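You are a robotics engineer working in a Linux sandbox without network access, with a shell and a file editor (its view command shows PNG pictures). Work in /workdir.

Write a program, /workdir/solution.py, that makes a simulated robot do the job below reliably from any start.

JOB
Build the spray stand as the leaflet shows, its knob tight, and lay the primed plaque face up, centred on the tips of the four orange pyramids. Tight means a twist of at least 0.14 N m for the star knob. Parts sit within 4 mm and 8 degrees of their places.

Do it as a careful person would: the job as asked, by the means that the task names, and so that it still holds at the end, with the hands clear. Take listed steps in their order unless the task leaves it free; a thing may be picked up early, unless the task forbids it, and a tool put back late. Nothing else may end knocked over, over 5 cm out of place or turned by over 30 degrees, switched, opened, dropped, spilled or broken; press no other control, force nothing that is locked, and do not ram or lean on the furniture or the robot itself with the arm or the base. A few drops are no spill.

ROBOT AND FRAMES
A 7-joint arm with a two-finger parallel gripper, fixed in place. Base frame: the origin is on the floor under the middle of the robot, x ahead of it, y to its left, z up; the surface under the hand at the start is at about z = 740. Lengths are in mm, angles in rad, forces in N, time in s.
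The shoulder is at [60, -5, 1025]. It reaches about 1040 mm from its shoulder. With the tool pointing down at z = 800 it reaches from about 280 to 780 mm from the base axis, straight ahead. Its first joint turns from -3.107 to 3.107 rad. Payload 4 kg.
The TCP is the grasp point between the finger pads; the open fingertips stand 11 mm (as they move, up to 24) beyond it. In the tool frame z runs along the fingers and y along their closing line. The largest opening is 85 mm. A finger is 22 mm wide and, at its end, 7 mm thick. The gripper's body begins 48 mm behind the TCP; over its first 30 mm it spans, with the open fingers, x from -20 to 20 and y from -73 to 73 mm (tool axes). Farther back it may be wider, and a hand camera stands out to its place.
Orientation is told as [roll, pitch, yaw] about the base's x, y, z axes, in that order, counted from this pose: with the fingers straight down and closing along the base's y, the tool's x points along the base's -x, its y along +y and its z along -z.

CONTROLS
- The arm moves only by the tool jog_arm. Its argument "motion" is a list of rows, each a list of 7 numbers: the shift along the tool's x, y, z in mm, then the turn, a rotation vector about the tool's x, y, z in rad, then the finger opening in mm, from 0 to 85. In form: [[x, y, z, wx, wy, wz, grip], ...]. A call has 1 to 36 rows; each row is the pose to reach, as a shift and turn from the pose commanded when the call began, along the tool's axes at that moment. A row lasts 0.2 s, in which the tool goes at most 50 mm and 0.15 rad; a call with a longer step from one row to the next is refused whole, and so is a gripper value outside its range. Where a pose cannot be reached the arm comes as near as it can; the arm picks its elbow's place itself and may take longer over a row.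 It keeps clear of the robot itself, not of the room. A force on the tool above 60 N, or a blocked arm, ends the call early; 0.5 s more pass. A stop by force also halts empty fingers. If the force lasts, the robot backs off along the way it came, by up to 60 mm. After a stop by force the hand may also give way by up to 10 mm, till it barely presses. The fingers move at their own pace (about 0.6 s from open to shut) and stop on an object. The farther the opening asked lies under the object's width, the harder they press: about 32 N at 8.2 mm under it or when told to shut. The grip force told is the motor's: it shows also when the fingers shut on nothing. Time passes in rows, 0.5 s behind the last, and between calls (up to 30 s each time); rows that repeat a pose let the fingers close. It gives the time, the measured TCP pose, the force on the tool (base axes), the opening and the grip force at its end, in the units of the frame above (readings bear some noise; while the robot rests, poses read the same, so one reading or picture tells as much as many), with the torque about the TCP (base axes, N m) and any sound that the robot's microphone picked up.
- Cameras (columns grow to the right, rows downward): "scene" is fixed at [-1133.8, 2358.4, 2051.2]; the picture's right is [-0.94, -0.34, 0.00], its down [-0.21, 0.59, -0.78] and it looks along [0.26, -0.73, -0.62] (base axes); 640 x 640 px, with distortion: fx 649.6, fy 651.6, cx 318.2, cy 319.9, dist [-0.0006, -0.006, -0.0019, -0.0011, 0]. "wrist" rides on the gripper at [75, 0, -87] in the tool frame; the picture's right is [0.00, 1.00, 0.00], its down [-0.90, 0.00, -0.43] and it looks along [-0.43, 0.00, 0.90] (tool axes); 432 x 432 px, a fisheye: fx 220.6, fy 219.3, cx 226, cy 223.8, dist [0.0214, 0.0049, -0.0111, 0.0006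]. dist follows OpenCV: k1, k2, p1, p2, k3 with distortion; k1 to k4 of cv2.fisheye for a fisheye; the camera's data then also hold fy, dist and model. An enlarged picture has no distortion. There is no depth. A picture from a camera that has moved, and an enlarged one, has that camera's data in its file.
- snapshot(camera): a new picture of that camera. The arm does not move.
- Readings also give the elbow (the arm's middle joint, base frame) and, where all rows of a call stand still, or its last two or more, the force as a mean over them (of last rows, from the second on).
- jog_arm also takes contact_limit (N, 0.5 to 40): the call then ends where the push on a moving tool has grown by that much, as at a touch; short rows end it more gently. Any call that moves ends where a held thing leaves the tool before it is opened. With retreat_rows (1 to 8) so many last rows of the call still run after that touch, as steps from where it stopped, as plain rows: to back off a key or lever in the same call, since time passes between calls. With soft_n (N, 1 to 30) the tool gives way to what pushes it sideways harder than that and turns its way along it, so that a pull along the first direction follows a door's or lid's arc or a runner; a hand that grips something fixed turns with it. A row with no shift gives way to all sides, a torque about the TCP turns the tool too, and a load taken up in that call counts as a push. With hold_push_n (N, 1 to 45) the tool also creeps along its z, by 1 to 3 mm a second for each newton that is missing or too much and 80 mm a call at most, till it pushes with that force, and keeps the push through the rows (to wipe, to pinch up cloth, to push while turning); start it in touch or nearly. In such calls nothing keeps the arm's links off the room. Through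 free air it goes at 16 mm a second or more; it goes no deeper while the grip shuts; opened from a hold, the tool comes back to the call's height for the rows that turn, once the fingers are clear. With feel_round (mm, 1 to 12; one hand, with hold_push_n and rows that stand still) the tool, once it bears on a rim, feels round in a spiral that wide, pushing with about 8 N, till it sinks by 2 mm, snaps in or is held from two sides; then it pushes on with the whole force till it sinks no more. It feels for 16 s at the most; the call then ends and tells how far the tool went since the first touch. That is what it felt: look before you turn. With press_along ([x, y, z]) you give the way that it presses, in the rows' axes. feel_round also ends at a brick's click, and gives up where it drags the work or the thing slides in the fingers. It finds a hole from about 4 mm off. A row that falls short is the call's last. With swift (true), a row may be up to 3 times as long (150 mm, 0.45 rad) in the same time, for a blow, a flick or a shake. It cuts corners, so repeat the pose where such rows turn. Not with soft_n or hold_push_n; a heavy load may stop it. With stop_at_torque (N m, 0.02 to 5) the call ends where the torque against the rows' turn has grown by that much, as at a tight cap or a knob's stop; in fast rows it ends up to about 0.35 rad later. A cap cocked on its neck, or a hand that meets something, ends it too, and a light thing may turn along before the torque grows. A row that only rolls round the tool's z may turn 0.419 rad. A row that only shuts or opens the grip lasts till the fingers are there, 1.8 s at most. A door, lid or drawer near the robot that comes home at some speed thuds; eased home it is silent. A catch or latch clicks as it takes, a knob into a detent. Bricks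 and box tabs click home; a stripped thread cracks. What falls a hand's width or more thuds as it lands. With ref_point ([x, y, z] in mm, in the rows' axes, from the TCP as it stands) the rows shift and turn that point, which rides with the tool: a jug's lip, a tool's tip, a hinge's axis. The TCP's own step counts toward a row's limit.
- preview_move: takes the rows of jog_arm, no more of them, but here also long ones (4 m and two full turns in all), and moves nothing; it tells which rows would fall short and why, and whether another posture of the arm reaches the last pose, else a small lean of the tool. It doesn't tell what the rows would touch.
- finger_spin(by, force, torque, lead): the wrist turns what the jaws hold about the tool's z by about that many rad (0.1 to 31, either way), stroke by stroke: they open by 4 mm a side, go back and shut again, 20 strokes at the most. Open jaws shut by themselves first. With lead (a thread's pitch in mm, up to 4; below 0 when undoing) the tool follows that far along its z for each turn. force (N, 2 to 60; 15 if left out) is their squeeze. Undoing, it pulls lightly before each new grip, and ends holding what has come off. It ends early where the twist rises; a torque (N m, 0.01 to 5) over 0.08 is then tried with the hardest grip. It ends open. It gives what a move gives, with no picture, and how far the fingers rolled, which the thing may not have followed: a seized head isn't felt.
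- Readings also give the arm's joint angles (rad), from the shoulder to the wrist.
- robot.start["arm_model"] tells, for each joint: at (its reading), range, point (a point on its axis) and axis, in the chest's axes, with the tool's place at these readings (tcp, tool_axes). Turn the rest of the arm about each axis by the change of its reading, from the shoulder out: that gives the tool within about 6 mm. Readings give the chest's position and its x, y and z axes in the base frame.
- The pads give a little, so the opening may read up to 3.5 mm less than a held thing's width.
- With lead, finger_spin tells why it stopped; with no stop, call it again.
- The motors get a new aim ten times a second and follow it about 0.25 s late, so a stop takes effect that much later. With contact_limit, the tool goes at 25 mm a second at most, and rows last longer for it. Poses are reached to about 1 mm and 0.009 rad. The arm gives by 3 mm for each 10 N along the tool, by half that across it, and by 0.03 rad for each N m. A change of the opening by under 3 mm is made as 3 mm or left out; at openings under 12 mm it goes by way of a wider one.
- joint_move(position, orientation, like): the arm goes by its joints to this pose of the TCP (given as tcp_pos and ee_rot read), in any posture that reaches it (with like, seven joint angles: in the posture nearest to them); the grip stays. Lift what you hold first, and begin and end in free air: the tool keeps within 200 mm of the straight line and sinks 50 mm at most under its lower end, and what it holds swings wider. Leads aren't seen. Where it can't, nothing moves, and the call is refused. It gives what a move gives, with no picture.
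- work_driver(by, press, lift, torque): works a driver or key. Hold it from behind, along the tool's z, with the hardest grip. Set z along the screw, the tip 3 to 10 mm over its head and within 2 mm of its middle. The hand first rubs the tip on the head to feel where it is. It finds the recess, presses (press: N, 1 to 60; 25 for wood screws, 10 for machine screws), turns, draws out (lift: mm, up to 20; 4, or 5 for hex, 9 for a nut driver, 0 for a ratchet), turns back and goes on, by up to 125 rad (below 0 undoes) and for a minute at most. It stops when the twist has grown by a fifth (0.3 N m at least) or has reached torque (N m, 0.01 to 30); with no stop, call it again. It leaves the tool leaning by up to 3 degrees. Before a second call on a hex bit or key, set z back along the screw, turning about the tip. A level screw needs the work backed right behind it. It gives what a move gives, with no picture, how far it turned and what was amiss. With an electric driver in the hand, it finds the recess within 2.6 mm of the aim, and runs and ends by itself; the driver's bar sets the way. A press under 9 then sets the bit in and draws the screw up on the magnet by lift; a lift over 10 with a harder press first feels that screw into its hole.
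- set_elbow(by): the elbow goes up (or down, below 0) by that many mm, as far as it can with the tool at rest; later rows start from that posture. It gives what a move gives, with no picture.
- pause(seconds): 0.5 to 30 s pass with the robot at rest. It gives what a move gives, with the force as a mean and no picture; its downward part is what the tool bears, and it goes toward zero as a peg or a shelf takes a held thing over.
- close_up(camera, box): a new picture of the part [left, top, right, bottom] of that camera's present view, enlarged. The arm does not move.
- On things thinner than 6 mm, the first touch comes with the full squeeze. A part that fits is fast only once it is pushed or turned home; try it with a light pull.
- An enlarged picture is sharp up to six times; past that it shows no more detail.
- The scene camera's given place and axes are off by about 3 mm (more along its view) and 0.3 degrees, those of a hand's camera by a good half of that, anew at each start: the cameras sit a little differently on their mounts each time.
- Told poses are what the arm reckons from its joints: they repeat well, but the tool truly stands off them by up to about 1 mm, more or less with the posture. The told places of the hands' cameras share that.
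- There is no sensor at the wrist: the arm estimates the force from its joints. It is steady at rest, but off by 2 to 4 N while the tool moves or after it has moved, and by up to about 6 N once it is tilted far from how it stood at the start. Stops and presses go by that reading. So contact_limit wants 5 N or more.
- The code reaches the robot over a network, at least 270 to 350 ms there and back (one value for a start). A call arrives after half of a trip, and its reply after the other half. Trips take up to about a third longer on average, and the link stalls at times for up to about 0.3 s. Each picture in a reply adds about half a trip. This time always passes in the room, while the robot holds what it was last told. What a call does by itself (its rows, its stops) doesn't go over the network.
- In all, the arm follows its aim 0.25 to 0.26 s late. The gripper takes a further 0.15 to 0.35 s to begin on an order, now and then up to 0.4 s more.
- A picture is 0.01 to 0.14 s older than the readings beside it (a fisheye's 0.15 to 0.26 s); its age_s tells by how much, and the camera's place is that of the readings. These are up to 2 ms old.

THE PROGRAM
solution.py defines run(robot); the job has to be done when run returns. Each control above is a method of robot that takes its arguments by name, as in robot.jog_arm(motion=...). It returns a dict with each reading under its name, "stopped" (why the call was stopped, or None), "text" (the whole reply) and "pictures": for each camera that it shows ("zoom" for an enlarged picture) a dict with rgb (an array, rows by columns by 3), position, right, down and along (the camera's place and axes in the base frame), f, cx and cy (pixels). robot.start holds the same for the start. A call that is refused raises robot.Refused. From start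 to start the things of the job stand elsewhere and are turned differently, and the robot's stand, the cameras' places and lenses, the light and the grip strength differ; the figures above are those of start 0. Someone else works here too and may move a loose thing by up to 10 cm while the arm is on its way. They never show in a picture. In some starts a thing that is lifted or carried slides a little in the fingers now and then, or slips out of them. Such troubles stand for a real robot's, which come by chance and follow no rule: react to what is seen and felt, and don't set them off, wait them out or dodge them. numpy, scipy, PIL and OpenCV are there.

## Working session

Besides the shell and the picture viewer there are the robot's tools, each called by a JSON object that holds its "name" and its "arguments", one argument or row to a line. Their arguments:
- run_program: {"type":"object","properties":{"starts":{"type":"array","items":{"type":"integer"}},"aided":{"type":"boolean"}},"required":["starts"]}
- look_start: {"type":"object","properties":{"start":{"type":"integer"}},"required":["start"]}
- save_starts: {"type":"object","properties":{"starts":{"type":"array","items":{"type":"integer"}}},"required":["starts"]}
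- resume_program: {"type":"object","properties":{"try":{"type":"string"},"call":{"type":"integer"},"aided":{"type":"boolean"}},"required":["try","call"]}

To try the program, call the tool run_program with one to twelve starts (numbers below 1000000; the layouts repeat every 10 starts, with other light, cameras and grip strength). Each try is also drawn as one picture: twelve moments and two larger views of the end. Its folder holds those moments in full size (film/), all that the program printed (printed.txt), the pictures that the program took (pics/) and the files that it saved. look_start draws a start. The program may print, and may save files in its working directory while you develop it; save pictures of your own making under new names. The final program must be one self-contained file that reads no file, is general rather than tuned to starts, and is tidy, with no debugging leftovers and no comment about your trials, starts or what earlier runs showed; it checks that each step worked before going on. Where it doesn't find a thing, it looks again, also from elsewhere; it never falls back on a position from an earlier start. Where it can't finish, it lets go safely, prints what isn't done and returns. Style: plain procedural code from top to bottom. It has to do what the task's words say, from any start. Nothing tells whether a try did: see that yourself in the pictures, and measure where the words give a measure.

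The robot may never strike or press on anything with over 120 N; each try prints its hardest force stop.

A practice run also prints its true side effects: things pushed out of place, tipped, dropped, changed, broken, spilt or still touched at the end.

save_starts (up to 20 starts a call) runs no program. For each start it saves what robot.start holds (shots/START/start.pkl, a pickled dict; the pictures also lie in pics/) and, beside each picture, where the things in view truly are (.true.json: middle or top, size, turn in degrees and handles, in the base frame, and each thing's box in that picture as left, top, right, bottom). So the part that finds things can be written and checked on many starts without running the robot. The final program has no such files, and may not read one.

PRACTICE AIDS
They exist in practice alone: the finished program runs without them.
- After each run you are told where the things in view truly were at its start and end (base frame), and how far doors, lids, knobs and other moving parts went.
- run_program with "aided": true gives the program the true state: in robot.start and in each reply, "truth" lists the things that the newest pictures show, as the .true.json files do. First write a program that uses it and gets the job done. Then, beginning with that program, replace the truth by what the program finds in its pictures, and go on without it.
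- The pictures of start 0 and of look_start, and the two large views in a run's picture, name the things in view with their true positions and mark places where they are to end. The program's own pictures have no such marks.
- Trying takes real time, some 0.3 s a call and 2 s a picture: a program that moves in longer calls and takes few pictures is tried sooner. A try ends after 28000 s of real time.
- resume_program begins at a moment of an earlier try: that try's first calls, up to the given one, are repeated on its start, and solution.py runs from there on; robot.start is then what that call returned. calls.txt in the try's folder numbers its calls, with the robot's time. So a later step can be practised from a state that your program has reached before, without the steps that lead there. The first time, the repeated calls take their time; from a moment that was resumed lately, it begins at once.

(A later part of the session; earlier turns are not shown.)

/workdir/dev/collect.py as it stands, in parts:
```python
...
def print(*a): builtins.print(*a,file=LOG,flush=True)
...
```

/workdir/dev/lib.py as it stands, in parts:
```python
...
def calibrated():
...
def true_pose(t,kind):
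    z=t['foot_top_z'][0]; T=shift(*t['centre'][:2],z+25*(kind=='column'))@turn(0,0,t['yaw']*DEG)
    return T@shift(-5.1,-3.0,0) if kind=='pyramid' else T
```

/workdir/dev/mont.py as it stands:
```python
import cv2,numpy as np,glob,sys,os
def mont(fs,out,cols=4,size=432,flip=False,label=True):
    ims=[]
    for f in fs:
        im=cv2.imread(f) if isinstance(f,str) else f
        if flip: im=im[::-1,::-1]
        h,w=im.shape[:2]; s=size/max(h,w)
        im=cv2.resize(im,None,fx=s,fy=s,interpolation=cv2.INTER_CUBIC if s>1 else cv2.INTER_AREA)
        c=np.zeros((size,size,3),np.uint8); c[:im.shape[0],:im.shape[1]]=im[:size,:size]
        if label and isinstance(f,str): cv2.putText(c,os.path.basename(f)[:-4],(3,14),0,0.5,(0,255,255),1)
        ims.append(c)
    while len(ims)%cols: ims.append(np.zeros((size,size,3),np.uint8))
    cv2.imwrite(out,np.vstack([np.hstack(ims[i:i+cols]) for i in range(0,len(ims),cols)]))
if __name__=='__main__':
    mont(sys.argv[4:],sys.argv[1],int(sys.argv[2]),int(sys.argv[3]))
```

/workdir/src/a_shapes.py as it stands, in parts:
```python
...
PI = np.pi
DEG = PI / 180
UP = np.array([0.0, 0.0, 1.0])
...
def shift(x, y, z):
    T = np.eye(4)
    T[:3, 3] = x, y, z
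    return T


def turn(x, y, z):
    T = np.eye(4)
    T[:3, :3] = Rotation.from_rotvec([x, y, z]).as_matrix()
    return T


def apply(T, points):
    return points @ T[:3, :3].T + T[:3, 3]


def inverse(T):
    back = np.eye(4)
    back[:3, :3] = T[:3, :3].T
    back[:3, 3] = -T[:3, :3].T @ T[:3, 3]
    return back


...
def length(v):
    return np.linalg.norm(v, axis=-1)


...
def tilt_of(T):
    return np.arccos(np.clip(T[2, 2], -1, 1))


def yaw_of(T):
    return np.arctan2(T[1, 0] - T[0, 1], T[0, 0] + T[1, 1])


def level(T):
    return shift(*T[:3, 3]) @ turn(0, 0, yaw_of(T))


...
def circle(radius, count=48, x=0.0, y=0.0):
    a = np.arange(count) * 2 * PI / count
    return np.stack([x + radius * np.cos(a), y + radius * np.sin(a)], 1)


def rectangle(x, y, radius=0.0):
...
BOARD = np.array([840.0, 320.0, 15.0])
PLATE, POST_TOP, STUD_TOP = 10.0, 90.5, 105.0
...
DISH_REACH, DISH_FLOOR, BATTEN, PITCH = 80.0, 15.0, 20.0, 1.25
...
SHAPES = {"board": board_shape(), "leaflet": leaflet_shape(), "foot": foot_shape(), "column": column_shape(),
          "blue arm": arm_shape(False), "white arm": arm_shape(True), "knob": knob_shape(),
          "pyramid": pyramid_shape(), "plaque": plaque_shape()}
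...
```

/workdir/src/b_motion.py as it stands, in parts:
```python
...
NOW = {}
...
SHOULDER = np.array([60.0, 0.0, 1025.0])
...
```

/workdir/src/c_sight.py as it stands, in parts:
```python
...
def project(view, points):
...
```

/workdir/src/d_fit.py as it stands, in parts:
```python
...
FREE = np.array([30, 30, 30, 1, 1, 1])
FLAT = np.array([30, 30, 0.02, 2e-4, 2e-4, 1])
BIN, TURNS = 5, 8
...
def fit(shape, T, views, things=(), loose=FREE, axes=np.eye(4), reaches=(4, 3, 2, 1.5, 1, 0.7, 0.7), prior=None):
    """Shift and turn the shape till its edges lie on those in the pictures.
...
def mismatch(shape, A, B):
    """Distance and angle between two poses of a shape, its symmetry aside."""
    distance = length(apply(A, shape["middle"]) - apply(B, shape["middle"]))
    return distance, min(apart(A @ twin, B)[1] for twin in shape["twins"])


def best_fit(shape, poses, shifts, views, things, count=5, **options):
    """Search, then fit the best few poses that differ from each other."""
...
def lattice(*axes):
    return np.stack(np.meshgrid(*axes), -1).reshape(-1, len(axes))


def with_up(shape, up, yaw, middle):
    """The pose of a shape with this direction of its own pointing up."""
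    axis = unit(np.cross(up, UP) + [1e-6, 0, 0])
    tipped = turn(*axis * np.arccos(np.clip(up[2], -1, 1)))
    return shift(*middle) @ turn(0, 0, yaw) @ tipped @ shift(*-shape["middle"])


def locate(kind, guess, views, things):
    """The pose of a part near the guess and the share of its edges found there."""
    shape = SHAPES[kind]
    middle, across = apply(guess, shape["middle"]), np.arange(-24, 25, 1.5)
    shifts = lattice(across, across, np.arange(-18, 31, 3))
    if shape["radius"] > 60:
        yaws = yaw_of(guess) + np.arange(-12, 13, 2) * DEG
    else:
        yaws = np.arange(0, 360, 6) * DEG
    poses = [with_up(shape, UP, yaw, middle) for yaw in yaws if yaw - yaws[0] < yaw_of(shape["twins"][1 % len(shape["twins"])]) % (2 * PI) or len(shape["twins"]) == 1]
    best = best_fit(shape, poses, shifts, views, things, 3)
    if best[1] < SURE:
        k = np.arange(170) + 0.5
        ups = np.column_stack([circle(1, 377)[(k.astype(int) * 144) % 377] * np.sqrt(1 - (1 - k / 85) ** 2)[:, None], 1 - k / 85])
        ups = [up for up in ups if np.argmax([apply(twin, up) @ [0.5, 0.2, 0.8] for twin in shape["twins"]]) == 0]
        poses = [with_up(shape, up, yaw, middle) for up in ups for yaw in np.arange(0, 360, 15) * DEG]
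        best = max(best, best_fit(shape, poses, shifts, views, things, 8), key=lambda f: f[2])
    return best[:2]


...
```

View /workdir/pics/a.png

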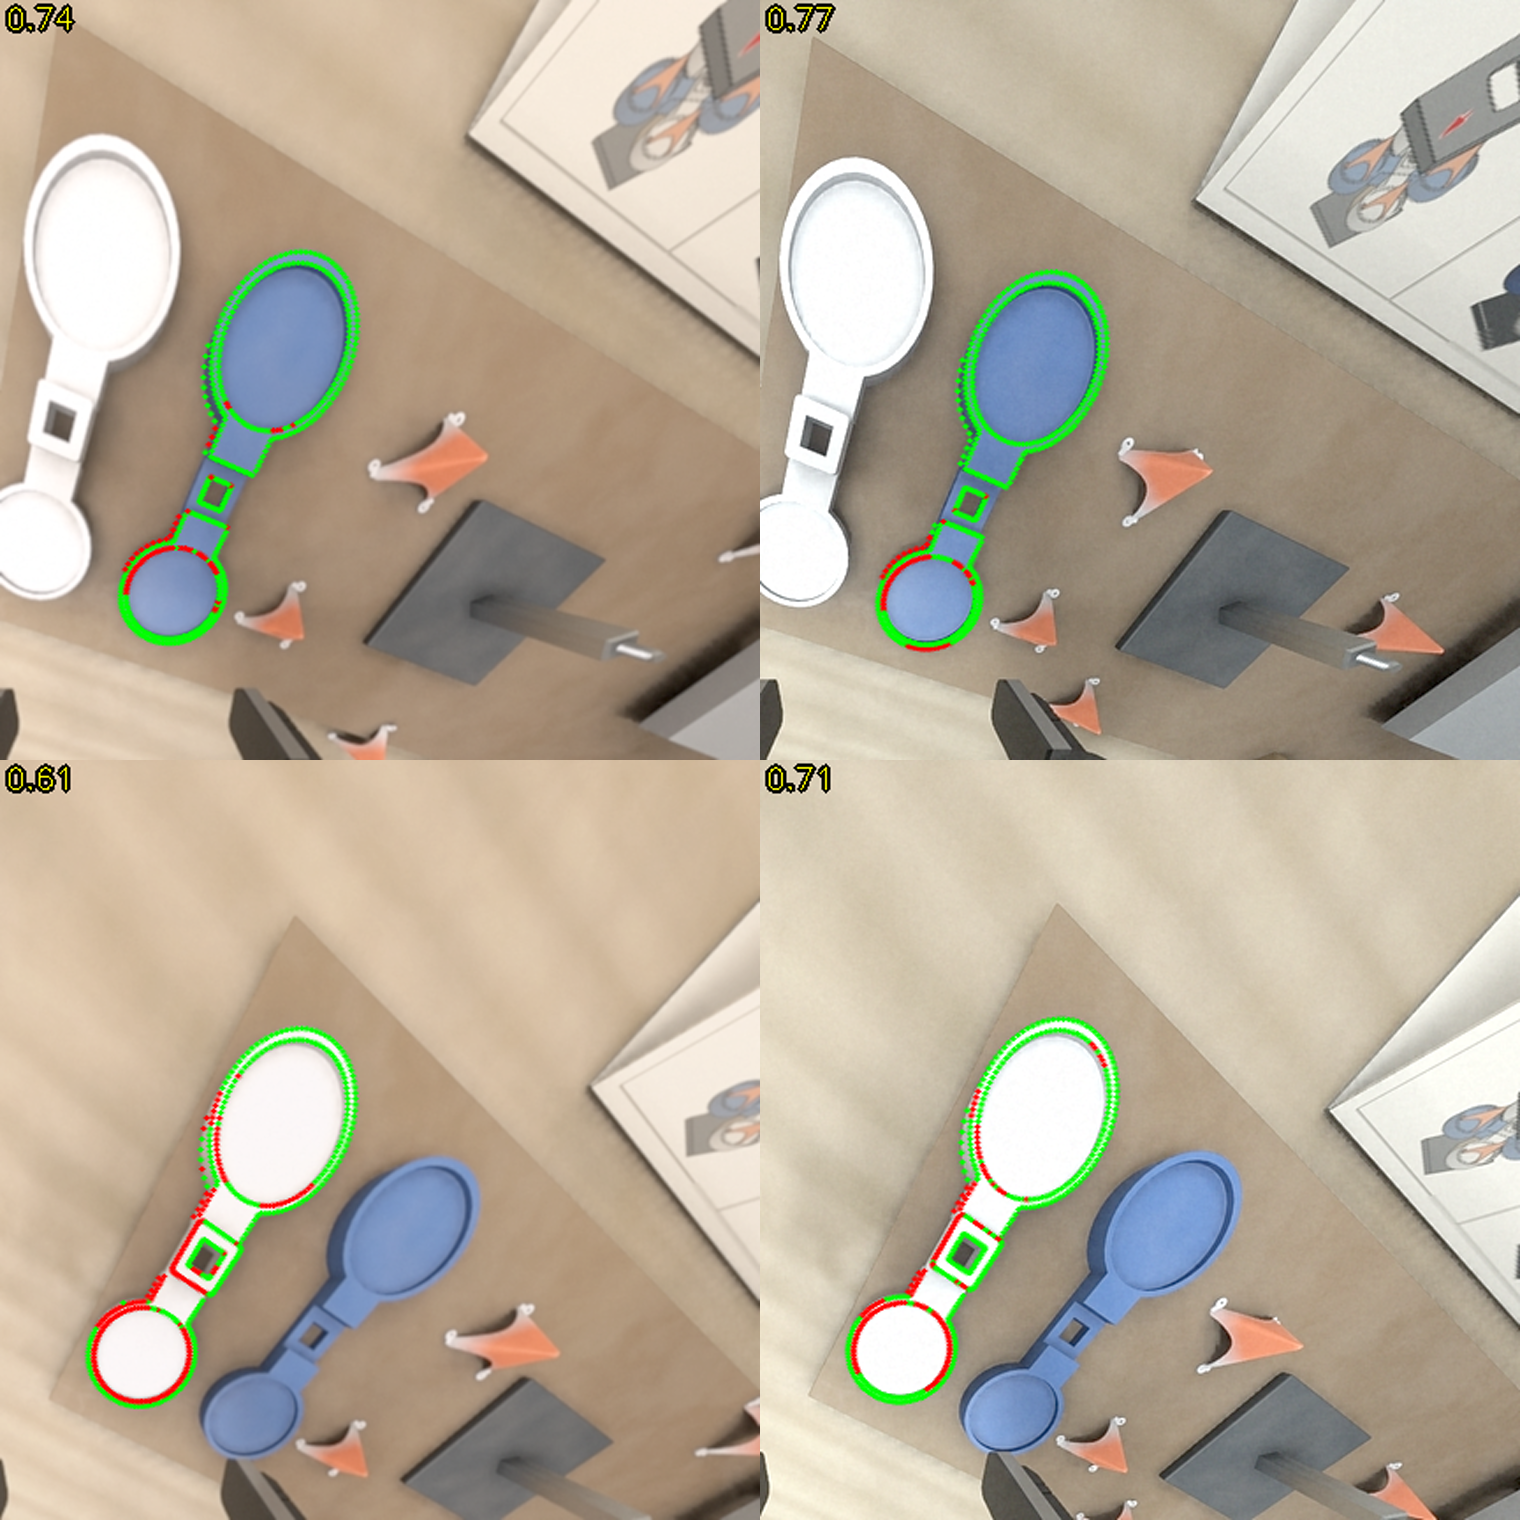

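```bash
cd /workdir; grep -h "start az" runs/01[24]*/log.txt; cat > src/e_survey.py <<'E'


# ---------------------------------------------------------------- spotting by colour

MAP_CELL = 4.0
MAP = np.moveaxis(np.mgrid[-250:251, -250:251], 0, -1) * MAP_CELL
BAR = np.vstack([circle(41, 24, DISH_REACH)[np.r_[14:24, 0:11]], circle(41, 24, -DISH_REACH)[2:23]])
# For each kind: its outline from above, the height of that over the table, and the turns to try.
OUTLINES = {"board": (rectangle(*BOARD[:2]), 15, range(0, 180, 2)), "foot": (rectangle(130, 130), 25, range(0, 90, 5)),
            "blue arm": (BAR, 35, range(0, 180, 5)), "white arm": (BAR, 35, range(0, 180, 5)),
            "plaque": (rectangle(146, 178), 54, range(0, 180, 5)), "column": (circle(21), 45, [0]),
            "knob": (circle(17), 22, [0]), "pyramid": (circle(17), 38, [0])}


def blur(image, sigma):
    return cv2.GaussianBlur(image.astype(np.float32), (0, 0), sigma)


def ramp(value, low, high):
    return np.clip((value - low) / (high - low), 0, 1)


def bump(value, middle, width):
    return np.exp(-((value - middle) / width) ** 2)


def colour_maps(view):
    """How well each pixel suits each kind, by its colour against the wood round it."""
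    if "colours" not in view:
        size = view["rgb"].shape[0]
        hand = np.zeros((size, size), np.uint8)
        for shape, T in view["hand"]:
            points = apply(T, shape["skin"])
            for u, v in project(view, points[length(points - view["pose"][:3, 3]) > 45]).astype(int):
                cv2.circle(hand, (u, v), 9, 1, -1)
        free = (hand == 0) & (length(np.moveaxis(np.mgrid[:size, :size], 0, -1) - size / 2) < 0.52 * size)
        tone = np.log(blur(view["rgb"], 0.8) + 4) @ [[1 / 3, 1, 1], [1 / 3, 0, -2], [1 / 3, -1, 1]]
        lit = free & (tone[..., 0] > 4.0)
        wood = lit & (np.abs(tone[..., 1] - np.percentile(tone[lit, 1], 75) + 0.02) < 0.19)
        near, far = (blur(np.dstack([tone, wood]) * wood[..., None], sigma) for sigma in (12, 45))
        ground = near + 0.05 * far + 1e-9
        light, warm, red = np.moveaxis(tone - ground[..., :3] / ground[..., 3:], -1, 0)
        grey = bump(warm, -0.34, 0.2)
        view["colours"] = {
            "free": free, "wood": wood, "board": wood * np.clip(2 * warm - 3 * light, -0.5, 0.5),
            "foot": grey * bump(light, -0.3, 0.35), "plaque": grey * bump(light, 0.15, 0.35),
            "white arm": grey * ramp(light, 0.15, 0.4), "blue arm": ramp(-warm, 0.5, 0.75),
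            "knob": ramp(-warm, 0.1, 0.25) * ramp(-light, 0.0, 0.45), "pyramid": ramp(warm + 2 * red, 0.3, 0.7),
            "column": ramp(warm - 1.5 * red, 0.05, 0.2) * ramp(-red, -0.05, 0.02)}
    return view["colours"]


def from_above(views, kind, height):
    """One colour map of all views, laid out on the level at that height over the table."""
    total, weight = np.zeros((2, *MAP.shape[:2]), np.float32)
    for view in views:
        eye, maps = view["pose"][:3, 3], colour_maps(view)
        pixels = project(view, np.dstack([MAP, np.full(total.shape, NOW["table"] + height)])).astype(np.float32)
        value, free = (cv2.remap(maps[k].astype(np.float32), pixels, None, cv2.INTER_LINEAR) for k in (kind, "free"))
        trust = free * bump(length(MAP - eye[:2]), 0, 0.55 * (eye[2] - NOW["table"]))
        total, weight = total + trust * value, weight + trust
    return total / (weight + 0.01)


def spot(kind, views, count):
    """The likeliest places of a kind, as (score, pose): its colour inside its outline, none round it."""
    outline, height, yaws = OUTLINES[kind]
    suits, size = from_above(views, kind, height), int(length(outline).max() / MAP_CELL) + 8
    scores, band = [], cv2.getStructuringElement(cv2.MORPH_ELLIPSE, (9, 9))
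    for yaw in yaws:
        corners = (outline @ turn(0, 0, yaw * DEG)[:2, :2].T / MAP_CELL + size)[:, ::-1]
        inside = cv2.fillPoly(np.zeros((2 * size + 1,) * 2, np.float32), [np.rint(corners).astype(np.int32)], 1)
        ring = cv2.dilate(inside, band) - inside
        inside -= cv2.erode(inside, band) * (size > 20)
        scores.append(cv2.filter2D(suits, -1, inside / inside.sum() - ring / ring.sum()))
    best, found = np.max(scores, 0) * (length(MAP - SHOULDER[:2]) < 900), []
    if kind != "board":
        x, y = np.moveaxis(apply(inverse(NOW["board"]["pose"]), np.dstack([MAP, best]))[..., :2], -1, 0)
        best *= (np.abs(x) < 650) & (y > -340) & (y < 190 + np.maximum(0, np.abs(x) - 260))
    for _ in range(count):
        i, j = np.unravel_index(best.argmax(), best.shape)
        top = NOW["table"] + height - SHAPES[kind]["corners"][:, 2].max() * (kind != "foot") - PLATE * (kind == "foot")
        found.append((best[i, j], shift(*MAP[i, j], top) @ turn(0, 0, yaws[np.argmax([s[i, j] for s in scores])] * DEG)))
        best[length(MAP - MAP[i, j]) < 40] = 0
    return found
E
cat > dev/t_spot.py <<'E'
exec(open('/workdir/dev/lib.py').read())
D=calibrated(); NOW['table']=740.
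for d in D:
    t0=time.time(); vs=d['survey']; out=[]
    for kind in OUTLINES:
        tr=[t for t in d['truth'] if t['kind']==kind]
        f=spot(kind,vs,len(tr)+2)
        if kind=='board': 
            NOW['board']={'pose':shift(*tr[0]['centre'][:2],755)@turn(0,0,tr[0]['yaw']*DEG)}
        e=[min(length(T[:2,3]-t['centre'][:2]) for t in tr) for s,T in f]
        good=[s for (s,T),x in zip(f,e) if x<30]; bad=[s for (s,T),x in zip(f,e) if x>=30]
        ye=(yaw_of(f[0][1])/DEG-tr[0]['yaw']+45)%90-45 if len(OUTLINES[kind][2])>1 else 0
        out.append('%s %s%.2f/%.2f e%2d %2d'%(kind[:3],'' if len(good)>=len(tr) else 'MISS',min(good+[9]),max(bad+[0]),max([x for x in e if x<30]+[0]),ye))
    print(d['name'][-2:],' | '.join(out),'%.1f'%(time.time()-t0))
E
python3 dev/t_spot.py
```

```text
start az -10.055044811504848 [ 504.4  -78.8 1019.3]
start az -12.010493778999978 [ 533.8 -100.8 1006.9]
start az 21.808204795216543 [ 496.1  174.5 1041. ]
start az -37.86790602046059 [ 396.3 -261.5 1106.3]
start az -69.45519964125266 [ 206.5 -390.9 1067.7]
start az -13.31407824019747 [ 524.4 -109.9 1035.5]
start az 19.29954152278403 [ 516.9  160.  1084. ]
start az -1.3992047039707873 [ 543.1  -11.8 1010. ]
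start az -94.39636608338809 [  31.2 -374.6 1079.7]
start az -49.3229924429862 [ 338.2 -323.7 1105.9]
10 boa 0.34/0.26 e 2  0 | foo 0.57/0.27 e 2  0 | blu 0.75/0.28 e 3  0 | whi MISS9.00/0.32 e 0  5 | pla 0.35/0.24 e 0  0 | col 0.59/0.10 e 3  0 | kno 0.37/0.47 e 1  0 | pyr 0.57/0.00 e14  0 4.4
18 boa 0.28/0.23 e 5 -1 | foo 0.67/0.27 e 1  0 | blu 0.78/0.26 e 1  0 | whi 0.66/0.35 e 2  0 | pla 0.18/0.14 e26  0 | col 0.46/0.09 e 3  0 | kno 0.56/0.37 e 4  0 | pyr 0.62/0.00 e 8  0 4.6
20 boa 0.37/0.27 e 2  0 | foo 0.59/0.27 e 2  0 | blu 0.76/0.27 e 3  0 | whi 0.70/0.31 e 1  0 | pla 0.33/0.24 e 4  0 | col 0.57/0.05 e 4  0 | kno 0.37/0.46 e 3  0 | pyr 0.55/0.00 e14  0 4.4
21 boa 0.38/0.29 e 2  0 | foo 0.58/0.26 e 2  0 | blu 0.77/0.28 e 3  0 | whi 0.64/0.32 e 1  0 | pla 0.35/0.25 e 0  0 | col 0.39/0.05 e10  0 | kno 0.44/0.46 e 5  0 | pyr 0.69/0.01 e 8  0 4.5
22 boa 0.33/0.27 e 2  0 | foo 0.55/0.24 e 2  0 | blu 0.74/0.28 e 3  0 | whi 0.66/0.32 e 1  0 | pla 0.25/0.24 e 8  0 | col 0.07/0.07 e29  0 | kno 0.40/0.52 e 1  0 | pyr 0.45/0.00 e12  0 4.4
23 boa 0.34/0.25 e 2  0 | foo 0.60/0.28 e 2  0 | blu 0.74/0.28 e 1  0 | whi 0.33/0.32 e 1  0 | pla 0.31/0.24 e 0  0 | col 0.43/0.16 e 2  0 | kno 0.55/0.41 e 2  0 | pyr 0.68/0.00 e 8  0 4.4
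24 boa 0.34/0.25 e 1  0 | foo 0.54/0.25 e 1  0 | blu 0.77/0.28 e 1  0 | whi 0.83/0.33 e 2  0 | pla 0.20/0.24 e 6  0 | col 0.58/0.29 e 1  0 | kno 0.44/0.45 e 1  0 | pyr 0.64/0.03 e10  0 4.6
25 boa 0.34/0.25 e 1  0 | foo 0.56/0.23 e 1  0 | blu 0.80/0.27 e 1  0 | whi 0.63/0.31 e 2  0 | pla 0.36/0.26 e 2  0 | col 0.20/0.14 e28  0 | kno 0.49/0.45 e 1  0 | pyr 0.61/0.00 e10  0 4.5
26 boa 0.36/0.26 e 3  0 | foo 0.58/0.26 e 2  0 | blu 0.77/0.28 e 4  0 | whi 0.75/0.31 e 3  0 | pla 0.33/0.24 e 4  0 | col 0.39/0.08 e 6  0 | kno 0.56/0.45 e 1  0 | pyr 0.71/0.00 e17  0 4.4
27 boa 0.36/0.29 e 2  0 | foo 0.54/0.24 e 2  0 | blu 0.74/0.28 e 1  0 | whi 0.70/0.32 e 1  0 | pla 0.25/0.26 e 8  0 | col 0.27/0.08 e17  0 | kno 0.44/0.52 e 3  0 | pyr 0.66/0.00 e 8  0 4.4
28 boa 0.28/0.23 e 5 -1 | foo 0.66/0.27 e 1  0 | blu 0.80/0.27 e 1  0 | whi 0.79/0.35 e 2  0 | pla 0.18/0.15 e20  0 | col 0.45/0.13 e 3  0 | kno 0.54/0.38 e 4  0 | pyr 0.69/0.00 e 8  0 4.7
29 boa 0.27/0.21 e 3 -1 | foo 0.55/0.24 e 2  0 | blu 0.79/0.28 e 2  0 | whi 0.83/0.33 e 1  0 | pla 0.19/0.22 e 9  0 | col 0.38/0.28 e 8  0 | kno 0.61/0.51 e 5  0 | pyr 0.61/0.01 e11  0 4.8
```

```bash
cd /workdir; cat > dev/t_maps.py <<'E'
exec(open('/workdir/dev/lib.py').read())
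D={d['name'][-2:]:d for d in calibrated()}; NOW['table']=740.; ims=[]
for a in sys.argv[1:]:
    n,i=a.split(':'); v=D[n]['survey'][int(i)]; m=colour_maps(v)
    ims.append(v['rgb'][...,::-1].copy())
    f=lambda *k:(255*np.clip(np.dstack([m[x] for x in k]),0,1)).astype(np.uint8)
    ims+=[f('plaque','white arm','foot'),f('knob','column','pyramid'),f('free','wood','wood')]
mont(ims,'pics/a.png',4,400)
E
python3 dev/t_maps.py 10:3 22:1 24:2 29:1
```

```text
(no output)
```

View /workdir/pics/a.png

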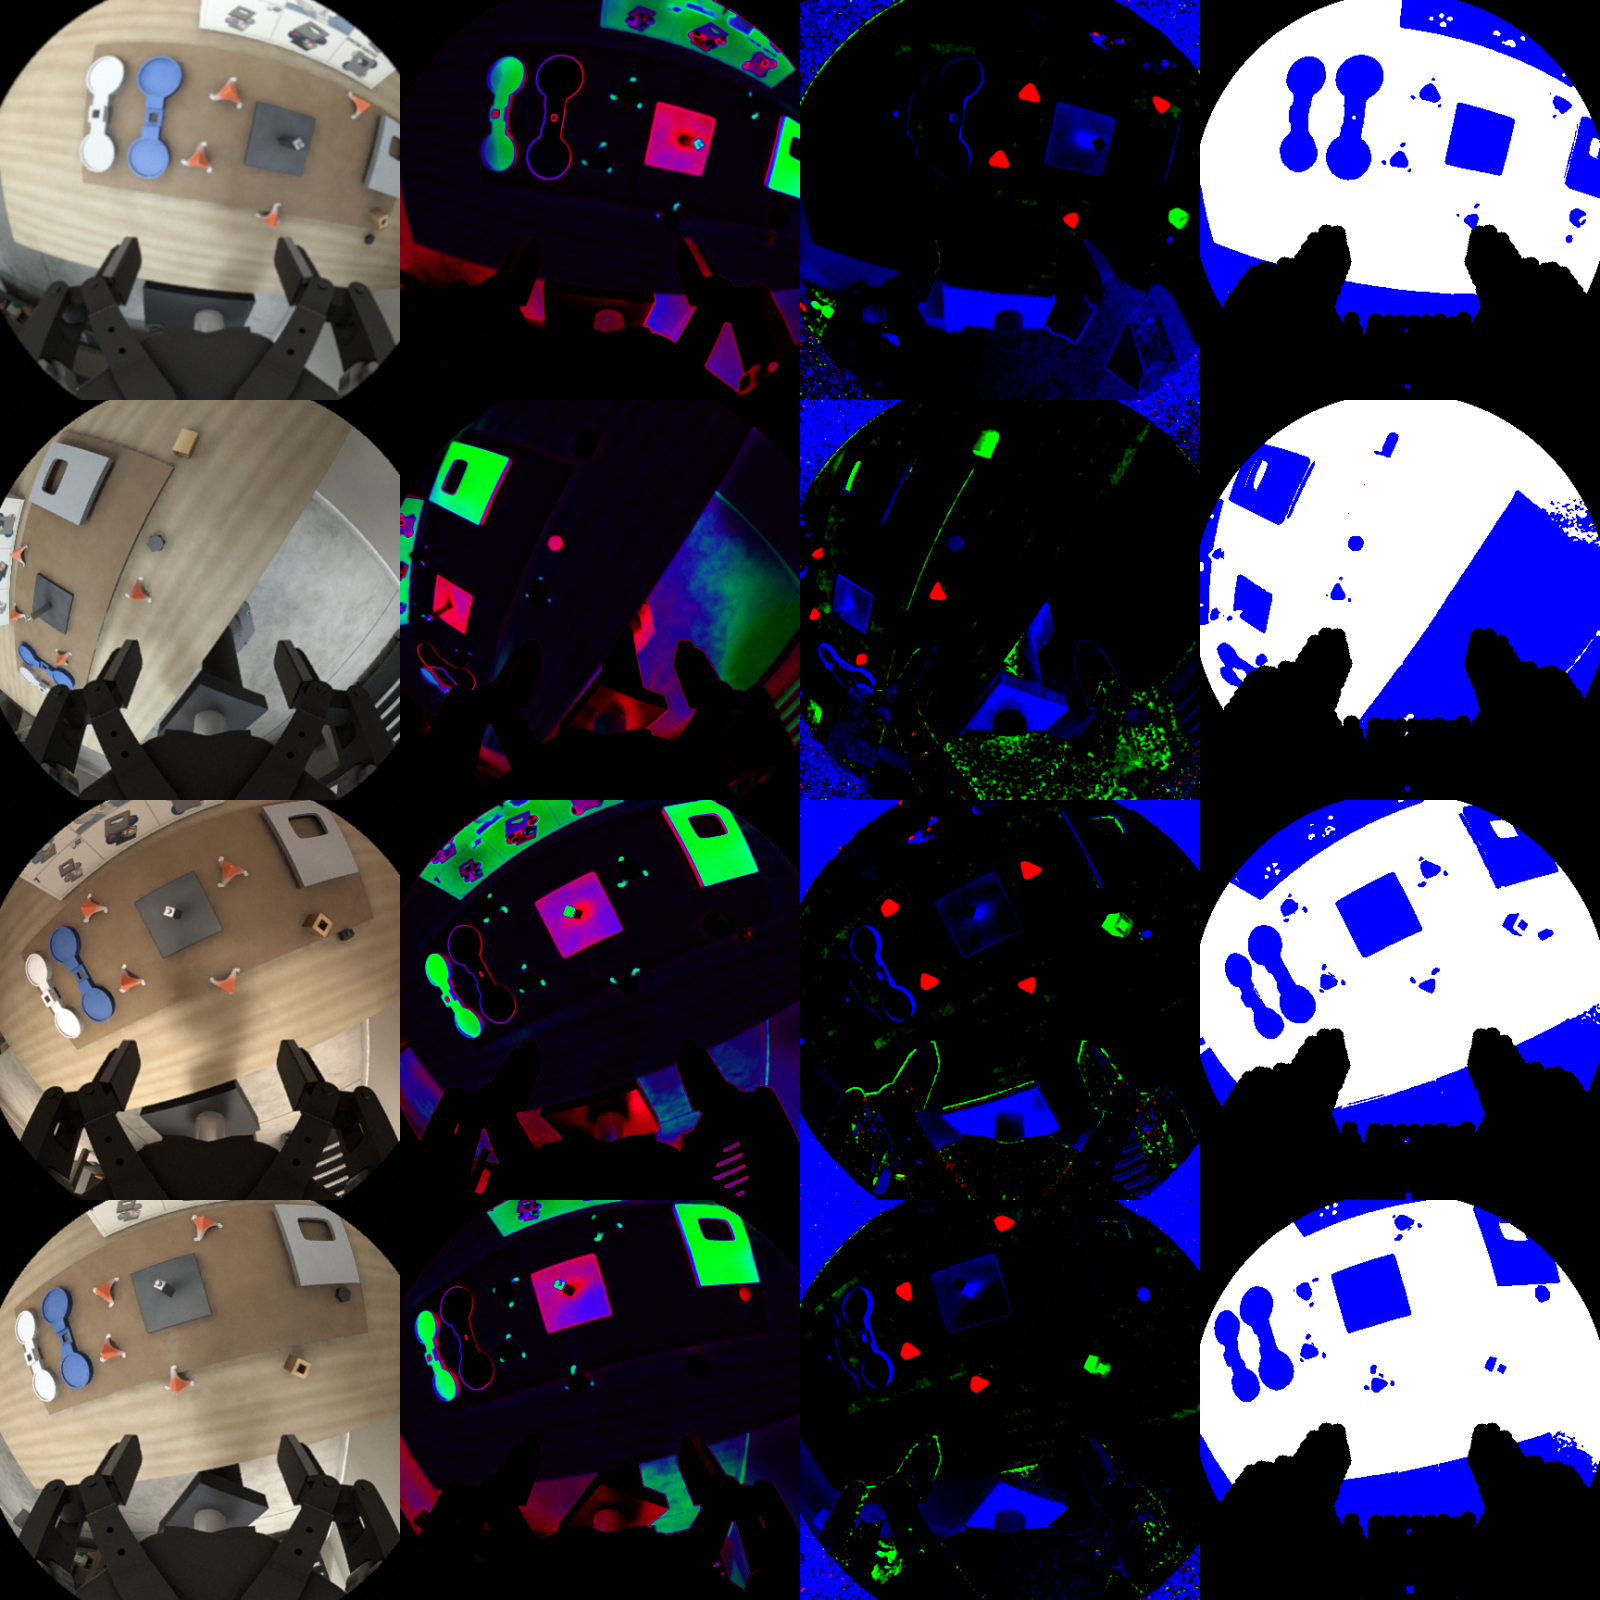

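```bash
cd /workdir; python3 - <<'E'
s=open('src/e_survey.py').read()
a=s.index('        grey = bump(warm'); b=s.index('    return view["colours"]')
s=s[:a]+'''        grey = ramp(-warm, 0.12, 0.24) * ramp(warm, -0.7, -0.55)
        view["colours"] = {
            "free": free, "wood": wood, "board": wood * np.clip(2 * warm - 3 * light, -0.5, 0.5),
            "foot": grey * ramp(-light, -0.35, -0.1), "plaque": grey * ramp(light, -0.45, -0.2),
            "white arm": grey * ramp(light, -0.1, 0.15), "blue arm": ramp(-warm, 0.5, 0.75),
            "knob": grey * ramp(-light, -0.2, 0.05), "pyramid": ramp(warm + 2 * red, 0.3, 0.7),
            "column": ramp(warm - 1.5 * red, 0.05, 0.2) * ramp(-red, -0.05, 0.02)}
'''+s[b:]
s=s.replace('''trust = free * bump(length(MAP - eye[:2]), 0, 0.55 * (eye[2] - NOW["table"]))''','''trust = free / (1 + (length(MAP - eye[:2]) / (eye[2] - NOW["table"])) ** 2) ** 5''').replace("(weight + 0.01)","(weight + 2e-4)")
a=s.index('def bump'); b=s.index('def colour_maps'); s=s[:a]+s[b:]
open('src/e_survey.py','w').write(s)
E
python3 dev/t_spot.py
```

```text
10 boa 0.35/0.26 e 2  0 | foo 0.87/0.35 e 2  0 | blu 0.76/0.28 e 1  0 | whi MISS9.00/0.35 e 0  5 | pla 0.91/0.42 e 0  0 | col 0.59/0.10 e 3  0 | kno 0.62/0.50 e 1  0 | pyr 0.58/0.00 e14  0 4.6
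18 boa 0.29/0.24 e 5 -1 | foo 0.85/0.31 e 1  0 | blu 0.79/0.27 e 1  0 | whi 0.85/0.39 e 2  0 | pla 0.42/0.32 e 4  0 | col 0.47/0.09 e 3  0 | kno 0.74/0.48 e 4  0 | pyr 0.64/0.00 e 8  0 4.4
20 boa 0.37/0.27 e 2  0 | foo 0.88/0.35 e 2  0 | blu 0.77/0.28 e 3  0 | whi 0.84/0.35 e 1  0 | pla 0.88/0.41 e 4  0 | col 0.58/0.05 e 4  0 | kno 0.62/0.49 e 3  0 | pyr 0.56/0.00 e14  0 4.4
21 boa 0.39/0.29 e 2  0 | foo 0.88/0.35 e 2  0 | blu 0.78/0.28 e 3  0 | whi 0.83/0.35 e 1  0 | pla 0.89/0.41 e 0  0 | col 0.40/0.06 e10  0 | kno 0.61/0.50 e 5  0 | pyr 0.71/0.01 e 8  0 4.4
22 boa 0.33/0.27 e 2  0 | foo 0.89/0.34 e 2  0 | blu 0.76/0.28 e 3  0 | whi 0.83/0.35 e 1  0 | pla 0.73/0.41 e 4  0 | col 0.07/0.07 e29  0 | kno 0.65/0.49 e 1  0 | pyr 0.46/0.00 e12  0 4.5
23 boa 0.35/0.25 e 2  0 | foo 0.88/0.35 e 2  0 | blu 0.75/0.28 e 1  0 | whi 0.53/0.34 e 1  0 | pla 0.88/0.41 e 0  0 | col 0.44/0.17 e 6  0 | kno 0.62/0.50 e 2  0 | pyr 0.70/0.00 e 8  0 4.5
24 boa 0.34/0.26 e 1  0 | foo 0.88/0.35 e 1  0 | blu 0.78/0.28 e 1  0 | whi 0.86/0.34 e 2  0 | pla 0.59/0.38 e 6  0 | col 0.59/0.33 e 1  0 | kno MISS9.00/0.48 e 0  0 | pyr 0.65/0.03 e10  0 4.6
25 boa 0.35/0.26 e 1  0 | foo 0.86/0.33 e 1  0 | blu 0.81/0.28 e 1  0 | whi 0.85/0.34 e 2  0 | pla 0.92/0.42 e 2  0 | col 0.21/0.14 e28  0 | kno 0.49/0.48 e 1  0 | pyr 0.62/0.00 e10  0 4.6
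26 boa 0.36/0.26 e 3  0 | foo 0.87/0.34 e 2  0 | blu 0.77/0.28 e 1  0 | whi 0.85/0.35 e 3  0 | pla 0.86/0.42 e 4  0 | col 0.40/0.08 e 7  0 | kno 0.62/0.49 e 1  0 | pyr 0.72/0.00 e17  0 4.7
27 boa 0.37/0.29 e 2  0 | foo 0.88/0.34 e 2  0 | blu 0.76/0.28 e 1  0 | whi 0.85/0.34 e 1  0 | pla 0.75/0.39 e 4  0 | col 0.28/0.09 e 2  0 | kno 0.67/0.49 e 3  0 | pyr 0.67/0.00 e 8  0 4.5
28 boa 0.29/0.24 e 5 -1 | foo 0.85/0.32 e 1  0 | blu 0.81/0.27 e 1  0 | whi 0.86/0.39 e 2  0 | pla 0.43/0.32 e 4  0 | col 0.46/0.14 e 3  0 | kno 0.73/0.47 e 4  0 | pyr 0.71/0.00 e 8  0 4.5
29 boa 0.28/0.21 e 3 -1 | foo 0.86/0.33 e 2  0 | blu 0.81/0.28 e 2  0 | whi 0.87/0.37 e 1  0 | pla 0.58/0.36 e 5  0 | col 0.39/0.31 e 8  0 | kno 0.71/0.48 e 5  0 | pyr 0.63/0.01 e15  0 4.6
```

```bash
cd /workdir; python3 - <<'E'
exec(open('/workdir/dev/lib.py').read())
D={d['name'][-2:]:d for d in calibrated()}; NOW['table']=740.
for n,d in D.items():
    b=[t for t in d['truth'] if t['kind']=='board'][0]; B=shift(*b['centre'][:2],755)@turn(0,0,b['yaw']*DEG)
    print(n,[(t['kind'][:3],*apply(inverse(B),np.array(t['centre']))[:2].round().astype(int).tolist(),int(length(np.array(t['centre'][:2])-[60,0]))) for t in d['truth'] if t['kind'] in('column','knob','pyramid','white arm')])
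ims=[]
for n,k in(('10','white arm'),('22','column'),('28','plaque')):
    m=from_above(D[n]['survey'],k,OUTLINES[k][1]); ims.append(cv2.cvtColor((255*np.clip(m[::-1,::-1][:300,100:],0,1)).astype(np.uint8),cv2.COLOR_GRAY2BGR))
mont(ims,'pics/a.png',3,500)
E
```

```text
10 [('col', 335, -115, 593), ('whi', -370, 0, 651), ('pyr', -158, -75, 503), ('pyr', 22, -179, 394), ('pyr', 173, 139, 740), ('pyr', -124, 63, 634), ('kno', 377, -196, 565)]
18 [('col', 286, -204, 643), ('whi', -370, -1, 658), ('pyr', -158, -76, 560), ('pyr', 158, -142, 604), ('pyr', 34, 122, 789), ('pyr', -157, 33, 668), ('kno', 350, -153, 725)]
20 [('col', 335, -115, 593), ('whi', -370, 0, 651), ('pyr', -158, -75, 503), ('pyr', 22, -179, 394), ('pyr', 173, 139, 740), ('pyr', -124, 63, 634), ('kno', 377, -196, 565)]
21 [('col', 304, -211, 502), ('whi', -370, 0, 651), ('pyr', -158, -75, 503), ('pyr', -3, -115, 454), ('pyr', 172, 82, 685), ('pyr', 14, 120, 689), ('kno', 227, -191, 467)]
22 [('col', 474, -155, 747), ('whi', -370, 0, 608), ('pyr', -158, -75, 492), ('pyr', 151, -219, 460), ('pyr', 82, 146, 749), ('pyr', -108, 130, 698), ('kno', 267, -203, 553)]
23 [('col', 212, -137, 503), ('whi', -370, 0, 651), ('pyr', -158, -75, 503), ('pyr', -66, -130, 437), ('pyr', 148, 32, 630), ('pyr', -133, 70, 642), ('kno', 284, -175, 514)]
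24 [('col', 240, -122, 625), ('whi', -370, 0, 591), ('pyr', -158, -75, 493), ('pyr', 23, -170, 455), ('pyr', 130, 36, 687), ('pyr', -146, 107, 676), ('kno', 321, -170, 655)]
25 [('col', 335, -203, 494), ('whi', -370, 0, 677), ('pyr', -158, -75, 516), ('pyr', -25, -123, 444), ('pyr', 157, 125, 709), ('pyr', 27, 135, 702), ('kno', 435, -104, 635)]
26 [('col', 254, -189, 485), ('whi', -370, 0, 651), ('pyr', -158, -75, 503), ('pyr', 55, -217, 365), ('pyr', 34, 144, 715), ('pyr', -120, 62, 632), ('kno', 386, -174, 586)]
27 [('col', 328, -217, 592), ('whi', -370, 0, 608), ('pyr', -158, -75, 492), ('pyr', -42, -118, 461), ('pyr', 127, 116, 737), ('pyr', 119, -31, 599), ('kno', 223, -178, 538)]
28 [('col', 286, -204, 643), ('whi', -370, -1, 658), ('pyr', -158, -76, 560), ('pyr', 158, -142, 604), ('pyr', 34, 122, 789), ('pyr', -157, 33, 668), ('kno', 350, -153, 725)]
29 [('col', 210, -202, 528), ('whi', -371, 0, 692), ('pyr', -158, -75, 563), ('pyr', -42, -186, 451), ('pyr', 102, 123, 781), ('pyr', -130, 52, 687), ('kno', 350, -66, 720)]
```

View /workdir/pics/a.png

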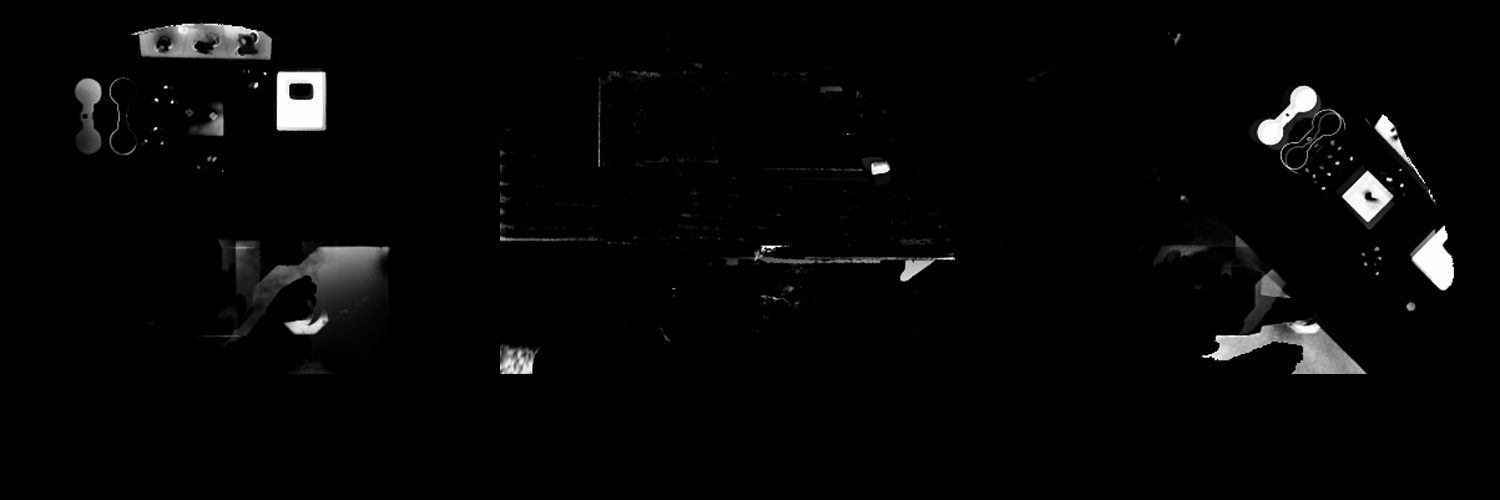

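```bash
cd /workdir; python3 - <<'E'
s=open('src/e_survey.py').read()
s=s.replace('''"foot": grey * ramp(-light, -0.35, -0.1), "plaque": grey * ramp(light, -0.45, -0.2),
            "white arm": grey * ramp(light, -0.1, 0.15), "blue arm": ramp(-warm, 0.5, 0.75),
            "knob": grey * ramp(-light, -0.2, 0.05), "pyramid": ramp(warm + 2 * red, 0.3, 0.7),''','''"foot": grey * ramp(-light, -0.35, -0.1), "plaque": grey * ramp(light, -0.45, -0.2),
            "white arm": grey * ramp(light, -0.35, -0.1), "blue arm": ramp(-warm, 0.5, 0.75),
            "knob": np.maximum(grey * ramp(-light, -0.2, 0.05), ramp(-light, 0.45, 0.8)),
            "pyramid": ramp(warm + 2 * red, 0.3, 0.7),''')
open('src/e_survey.py','w').write(s)
s=open('src/d_fit.py').read()
a=s.index('def locate')
s=s[:a]+'''def directions(count):
    """Unit vectors spread evenly over all directions."""
    k = np.arange(count) + 0.5
    z, around = 1 - 2 * k / count, k * PI * (3 - np.sqrt(5))
    return np.column_stack([np.sqrt(1 - z ** 2) * np.cos(around), np.sqrt(1 - z ** 2) * np.sin(around), z])


def locate(kind, guess, views, things):
    """The pose of a part near the guess, upright or not, and the share of its edges found there."""
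    shape = SHAPES[kind]
    middle, across = apply(guess, shape["middle"]), np.arange(-24, 25, 1.5)
    if shape["radius"] > 60:
        yaws = yaw_of(guess) + np.add.outer([0, 180], np.arange(-9, 10, 3)).ravel() * DEG
        ups, heights = directions(900)[:80], np.arange(-9, 10, 3)
    else:
        yaws, ups, heights = np.arange(0, 360, 15) * DEG, directions(170), np.arange(-18, 31, 3)
    poses = [guess] + [with_up(shape, UP, yaw + d * DEG, middle) for yaw in yaws for d in (0, 7)]
    best = best_fit(shape, poses, lattice(across, across, heights), views, things, 4)
    if best[1] < SURE[kind]:
        ups = [up for up in ups if np.argmax([apply(twin, up) @ [0.5, 0.2, 0.8] for twin in shape["twins"]]) == 0]
        poses = [with_up(shape, up, yaw, middle) for up in ups for yaw in yaws]
        tipped = best_fit(shape, poses, lattice(across, across, np.arange(-18, 37, 3)), views, things, 8)
        best = max(best, tipped, key=lambda f: f[2])
    T = min((best[0] @ twin for twin in shape["twins"]), key=tilt_of)
    if tilt_of(T) * shape["radius"] < 2.2:
        return fit(shape, level(T), views, things, UPRIGHT_ONLY, reaches=(1.5, 1, 0.7))[:2]
    return T, best[1]
'''
s=s.replace('''FLAT = np.array([30, 30, 0.02, 2e-4, 2e-4, 1])''','''UPRIGHT_ONLY = np.array([30, 30, 30, 2e-4, 2e-4, 1])
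FLAT = np.array([30, 30, 0.02, 2e-4, 2e-4, 1])
# The share of a kind's edges that is found when the fit is surely right.
SURE = {"foot": 0.55, "column": 0.7, "blue arm": 0.6, "white arm": 0.5, "knob": 0.7, "pyramid": 0.7, "plaque": 0.6}''')
open('src/d_fit.py','w').write(s)
E
cat > dev/t_fit.py <<'E'
exec(open('/workdir/dev/lib.py').read())
D=calibrated(); rng=np.random.default_rng(0)
for kind in sys.argv[1:]:
    sh=SHAPES[kind]; out=[]; t0=time.time()
    for d in D:
        for c in d['close']:
            if c['kind']!=kind: continue
            T0=true_pose(c['truth'],kind)
            G=shift(*rng.normal(0,5,2),0)@T0@turn(0,0,rng.uniform(-.08,.08) if sh['radius']>60 else rng.uniform(0,6))
            T,q=locate(kind,G,c['views'],[])
            dd,da=mismatch(sh,T,T0)
            c['T']=T
            out.append('%s:%.2f '%(d['name'][-2:],q)+('%.1f %.1f°'%(dd,da/DEG) if not c['truth']['tilt'] else 'tilt%d/%d'%(tilt_of(T)/DEG,c['truth']['tilt'])))
    print(kind,'%.1fs'%((time.time()-t0)/len(out)),' | '.join(out))
    # wrong kind / empty place
    out=[]
    for d in D[::3]:
        for c in d['close']:
            if c['kind']==kind or (SHAPES[c['kind']]['radius']>60)!=(sh['radius']>60): continue
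            if len(out)<8 and rng.random()<.6: out.append('%s %.2f'%(c['kind'][:3],locate(kind,c['guess'],c['views'],[])[1]))
    print('   wrong:',' | '.join(out))
E
(python3 dev/t_fit.py foot 'blue arm' 'white arm' plaque > /tmp/o1 &) ; python3 dev/t_fit.py column knob pyramid; sleep 20; cat /tmp/o1
```

```text
column 0.7s 10:0.88 0.4 0.1° | 18:0.86 0.7 0.1° | 20:0.91 0.9 0.1° | 21:0.89 0.4 0.2° | 22:0.83 tilt89/90 | 23:0.89 0.7 0.3° | 24:0.90 1.1 0.4° | 25:0.85 tilt89/90 | 26:0.75 0.9 0.3° | 27:0.73 tilt89/90 | 28:0.85 1.0 0.1° | 29:0.84 0.9 0.0°
   wrong: pyr 0.25 | pyr 0.32 | kno 0.30 | pyr 0.27 | pyr 0.29 | pyr 0.26 | pyr 0.28 | pyr 0.29
knob 0.4s 10:0.84 0.3 0.4° | 18:0.85 0.5 0.8° | 20:0.80 0.5 0.6° | 21:0.83 0.1 0.4° | 22:0.82 0.4 0.0° | 23:0.83 tilt24/25 | 24:0.79 tilt57/58 | 25:0.74 tilt33/33 | 26:0.78 tilt25/26 | 27:0.82 0.5 0.6° | 28:0.88 0.6 0.4° | 29:0.87 0.0 0.3°
   wrong: pyr 0.34 | pyr 0.33 | pyr 0.32 | pyr 0.37 | pyr 0.36 | col 0.28
pyramid 0.4s 10:0.89 0.3 0.1° | 10:0.89 0.4 0.5° | 10:0.90 tilt18/19 | 10:0.88 1.1 0.6° | 18:0.86 0.8 0.5° | 18:0.82 0.3 0.1° | 18:0.82 0.8 0.1° | 18:0.87 0.4 0.1° | 20:0.89 0.6 0.1° | 20:0.90 0.7 0.4° | 20:0.88 tilt18/19 | 20:0.89 0.5 0.5° | 21:0.89 0.3 0.0° | 21:0.89 1.0 0.3° | 21:0.91 0.8 0.5° | 21:0.90 0.6 0.3° | 22:0.84 0.9 0.2° | 22:0.84 0.5 0.6° | 22:0.88 tilt19/20 | 22:0.86 0.6 0.7° | 23:0.88 0.6 0.0° | 23:0.90 0.7 0.4° | 23:0.88 0.9 0.0° | 23:0.89 0.6 0.1° | 24:0.86 1.0 0.0° | 24:0.90 0.6 0.1° | 24:0.88 1.7 0.2° | 24:0.50 tilt25/20 | 25:0.89 0.5 0.2° | 25:0.90 0.6 0.2° | 25:0.89 0.3 0.7° | 25:0.89 1.2 0.1° | 26:0.89 1.0 0.2° | 26:0.89 0.7 0.2° | 26:0.90 1.1 0.6° | 26:0.89 0.7 0.0° | 27:0.89 0.4 0.1° | 27:0.91 0.3 0.2° | 27:0.90 0.8 0.1° | 27:0.85 0.3 0.5° | 28:0.88 0.4 0.4° | 28:0.90 0.6 0.0° | 28:0.88 1.1 0.1° |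 28:0.90 0.7 0.1° | 29:0.89 0.6 0.0° | 29:0.87 0.6 0.3° | 29:0.87 tilt18/19 | 29:0.89 0.4 0.4°
   wrong: col 0.43 | col 0.36 | col 0.44 | kno 0.54
foot 0.5s 10:0.44 0.5 0.8° | 18:0.66 2.3 0.0° | 20:0.51 2.0 0.1° | 21:0.76 0.4 0.0° | 22:0.67 2.6 0.4° | 23:0.61 3.3 0.0° | 24:0.73 0.9 0.2° | 25:0.75 3.0 0.1° | 26:0.51 1.5 0.3° | 27:0.73 0.4 0.0° | 28:0.63 2.8 0.0° | 29:0.76 0.4 0.2°
   wrong: whi 0.20 | whi 0.19 | blu 0.13 | pla 0.33 | whi 0.20 | blu 0.14 | pla 0.34 | blu 0.16
blue arm 1.0s 10:0.49 3.0 3.0° | 18:0.72 1.0 0.1° | 20:0.53 1.8 1.5° | 21:0.79 0.8 0.0° | 22:0.50 4.2 6.4° | 23:0.77 0.7 0.0° | 24:0.43 4.9 6.3° | 25:0.75 0.3 0.2° | 26:0.49 2.8 4.1° | 27:0.61 2.0 1.7° | 28:0.72 1.1 0.0° | 29:0.51 3.0 2.3°
   wrong: whi 0.36 | foo 0.15 | pla 0.12
white arm 1.1s 10:0.41 2.2 2.5° | 18:0.54 0.7 0.1° | 20:0.47 1.8 2.9° | 21:0.41 3.3 5.5° | 22:0.47 2.8 2.2° | 23:0.53 2.8 2.3° | 24:0.75 0.8 0.2° | 25:0.62 0.8 0.2° | 26:0.55 1.1 0.2° | 27:0.44 1.4 3.5° | 28:0.44 0.6 3.0° | 29:0.70 0.7 0.1°
   wrong: blu 0.39 | foo 0.09 | pla 0.11 | blu 0.42 | foo 0.14 | blu 0.44 | foo 0.13
plaque 0.5s 10:0.64 0.8 0.0° | 18:0.62 0.5 0.1° | 20:0.66 1.1 0.1° | 21:0.66 0.8 0.0° | 22:0.68 0.6 0.2° | 23:0.69 1.3 0.0° | 24:0.66 1.4 0.1° | 25:0.66 0.5 0.2° | 26:0.67 0.8 0.2° | 27:0.69 0.9 0.0° | 28:0.58 0.9 0.1° | 29:0.67 0.8 0.0°
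   wrong: whi 0.19 | whi 0.18 | blu 0.14 | whi 0.20 | blu 0.17 | foo 0.25 | whi 0.23 | blu 0.14
```

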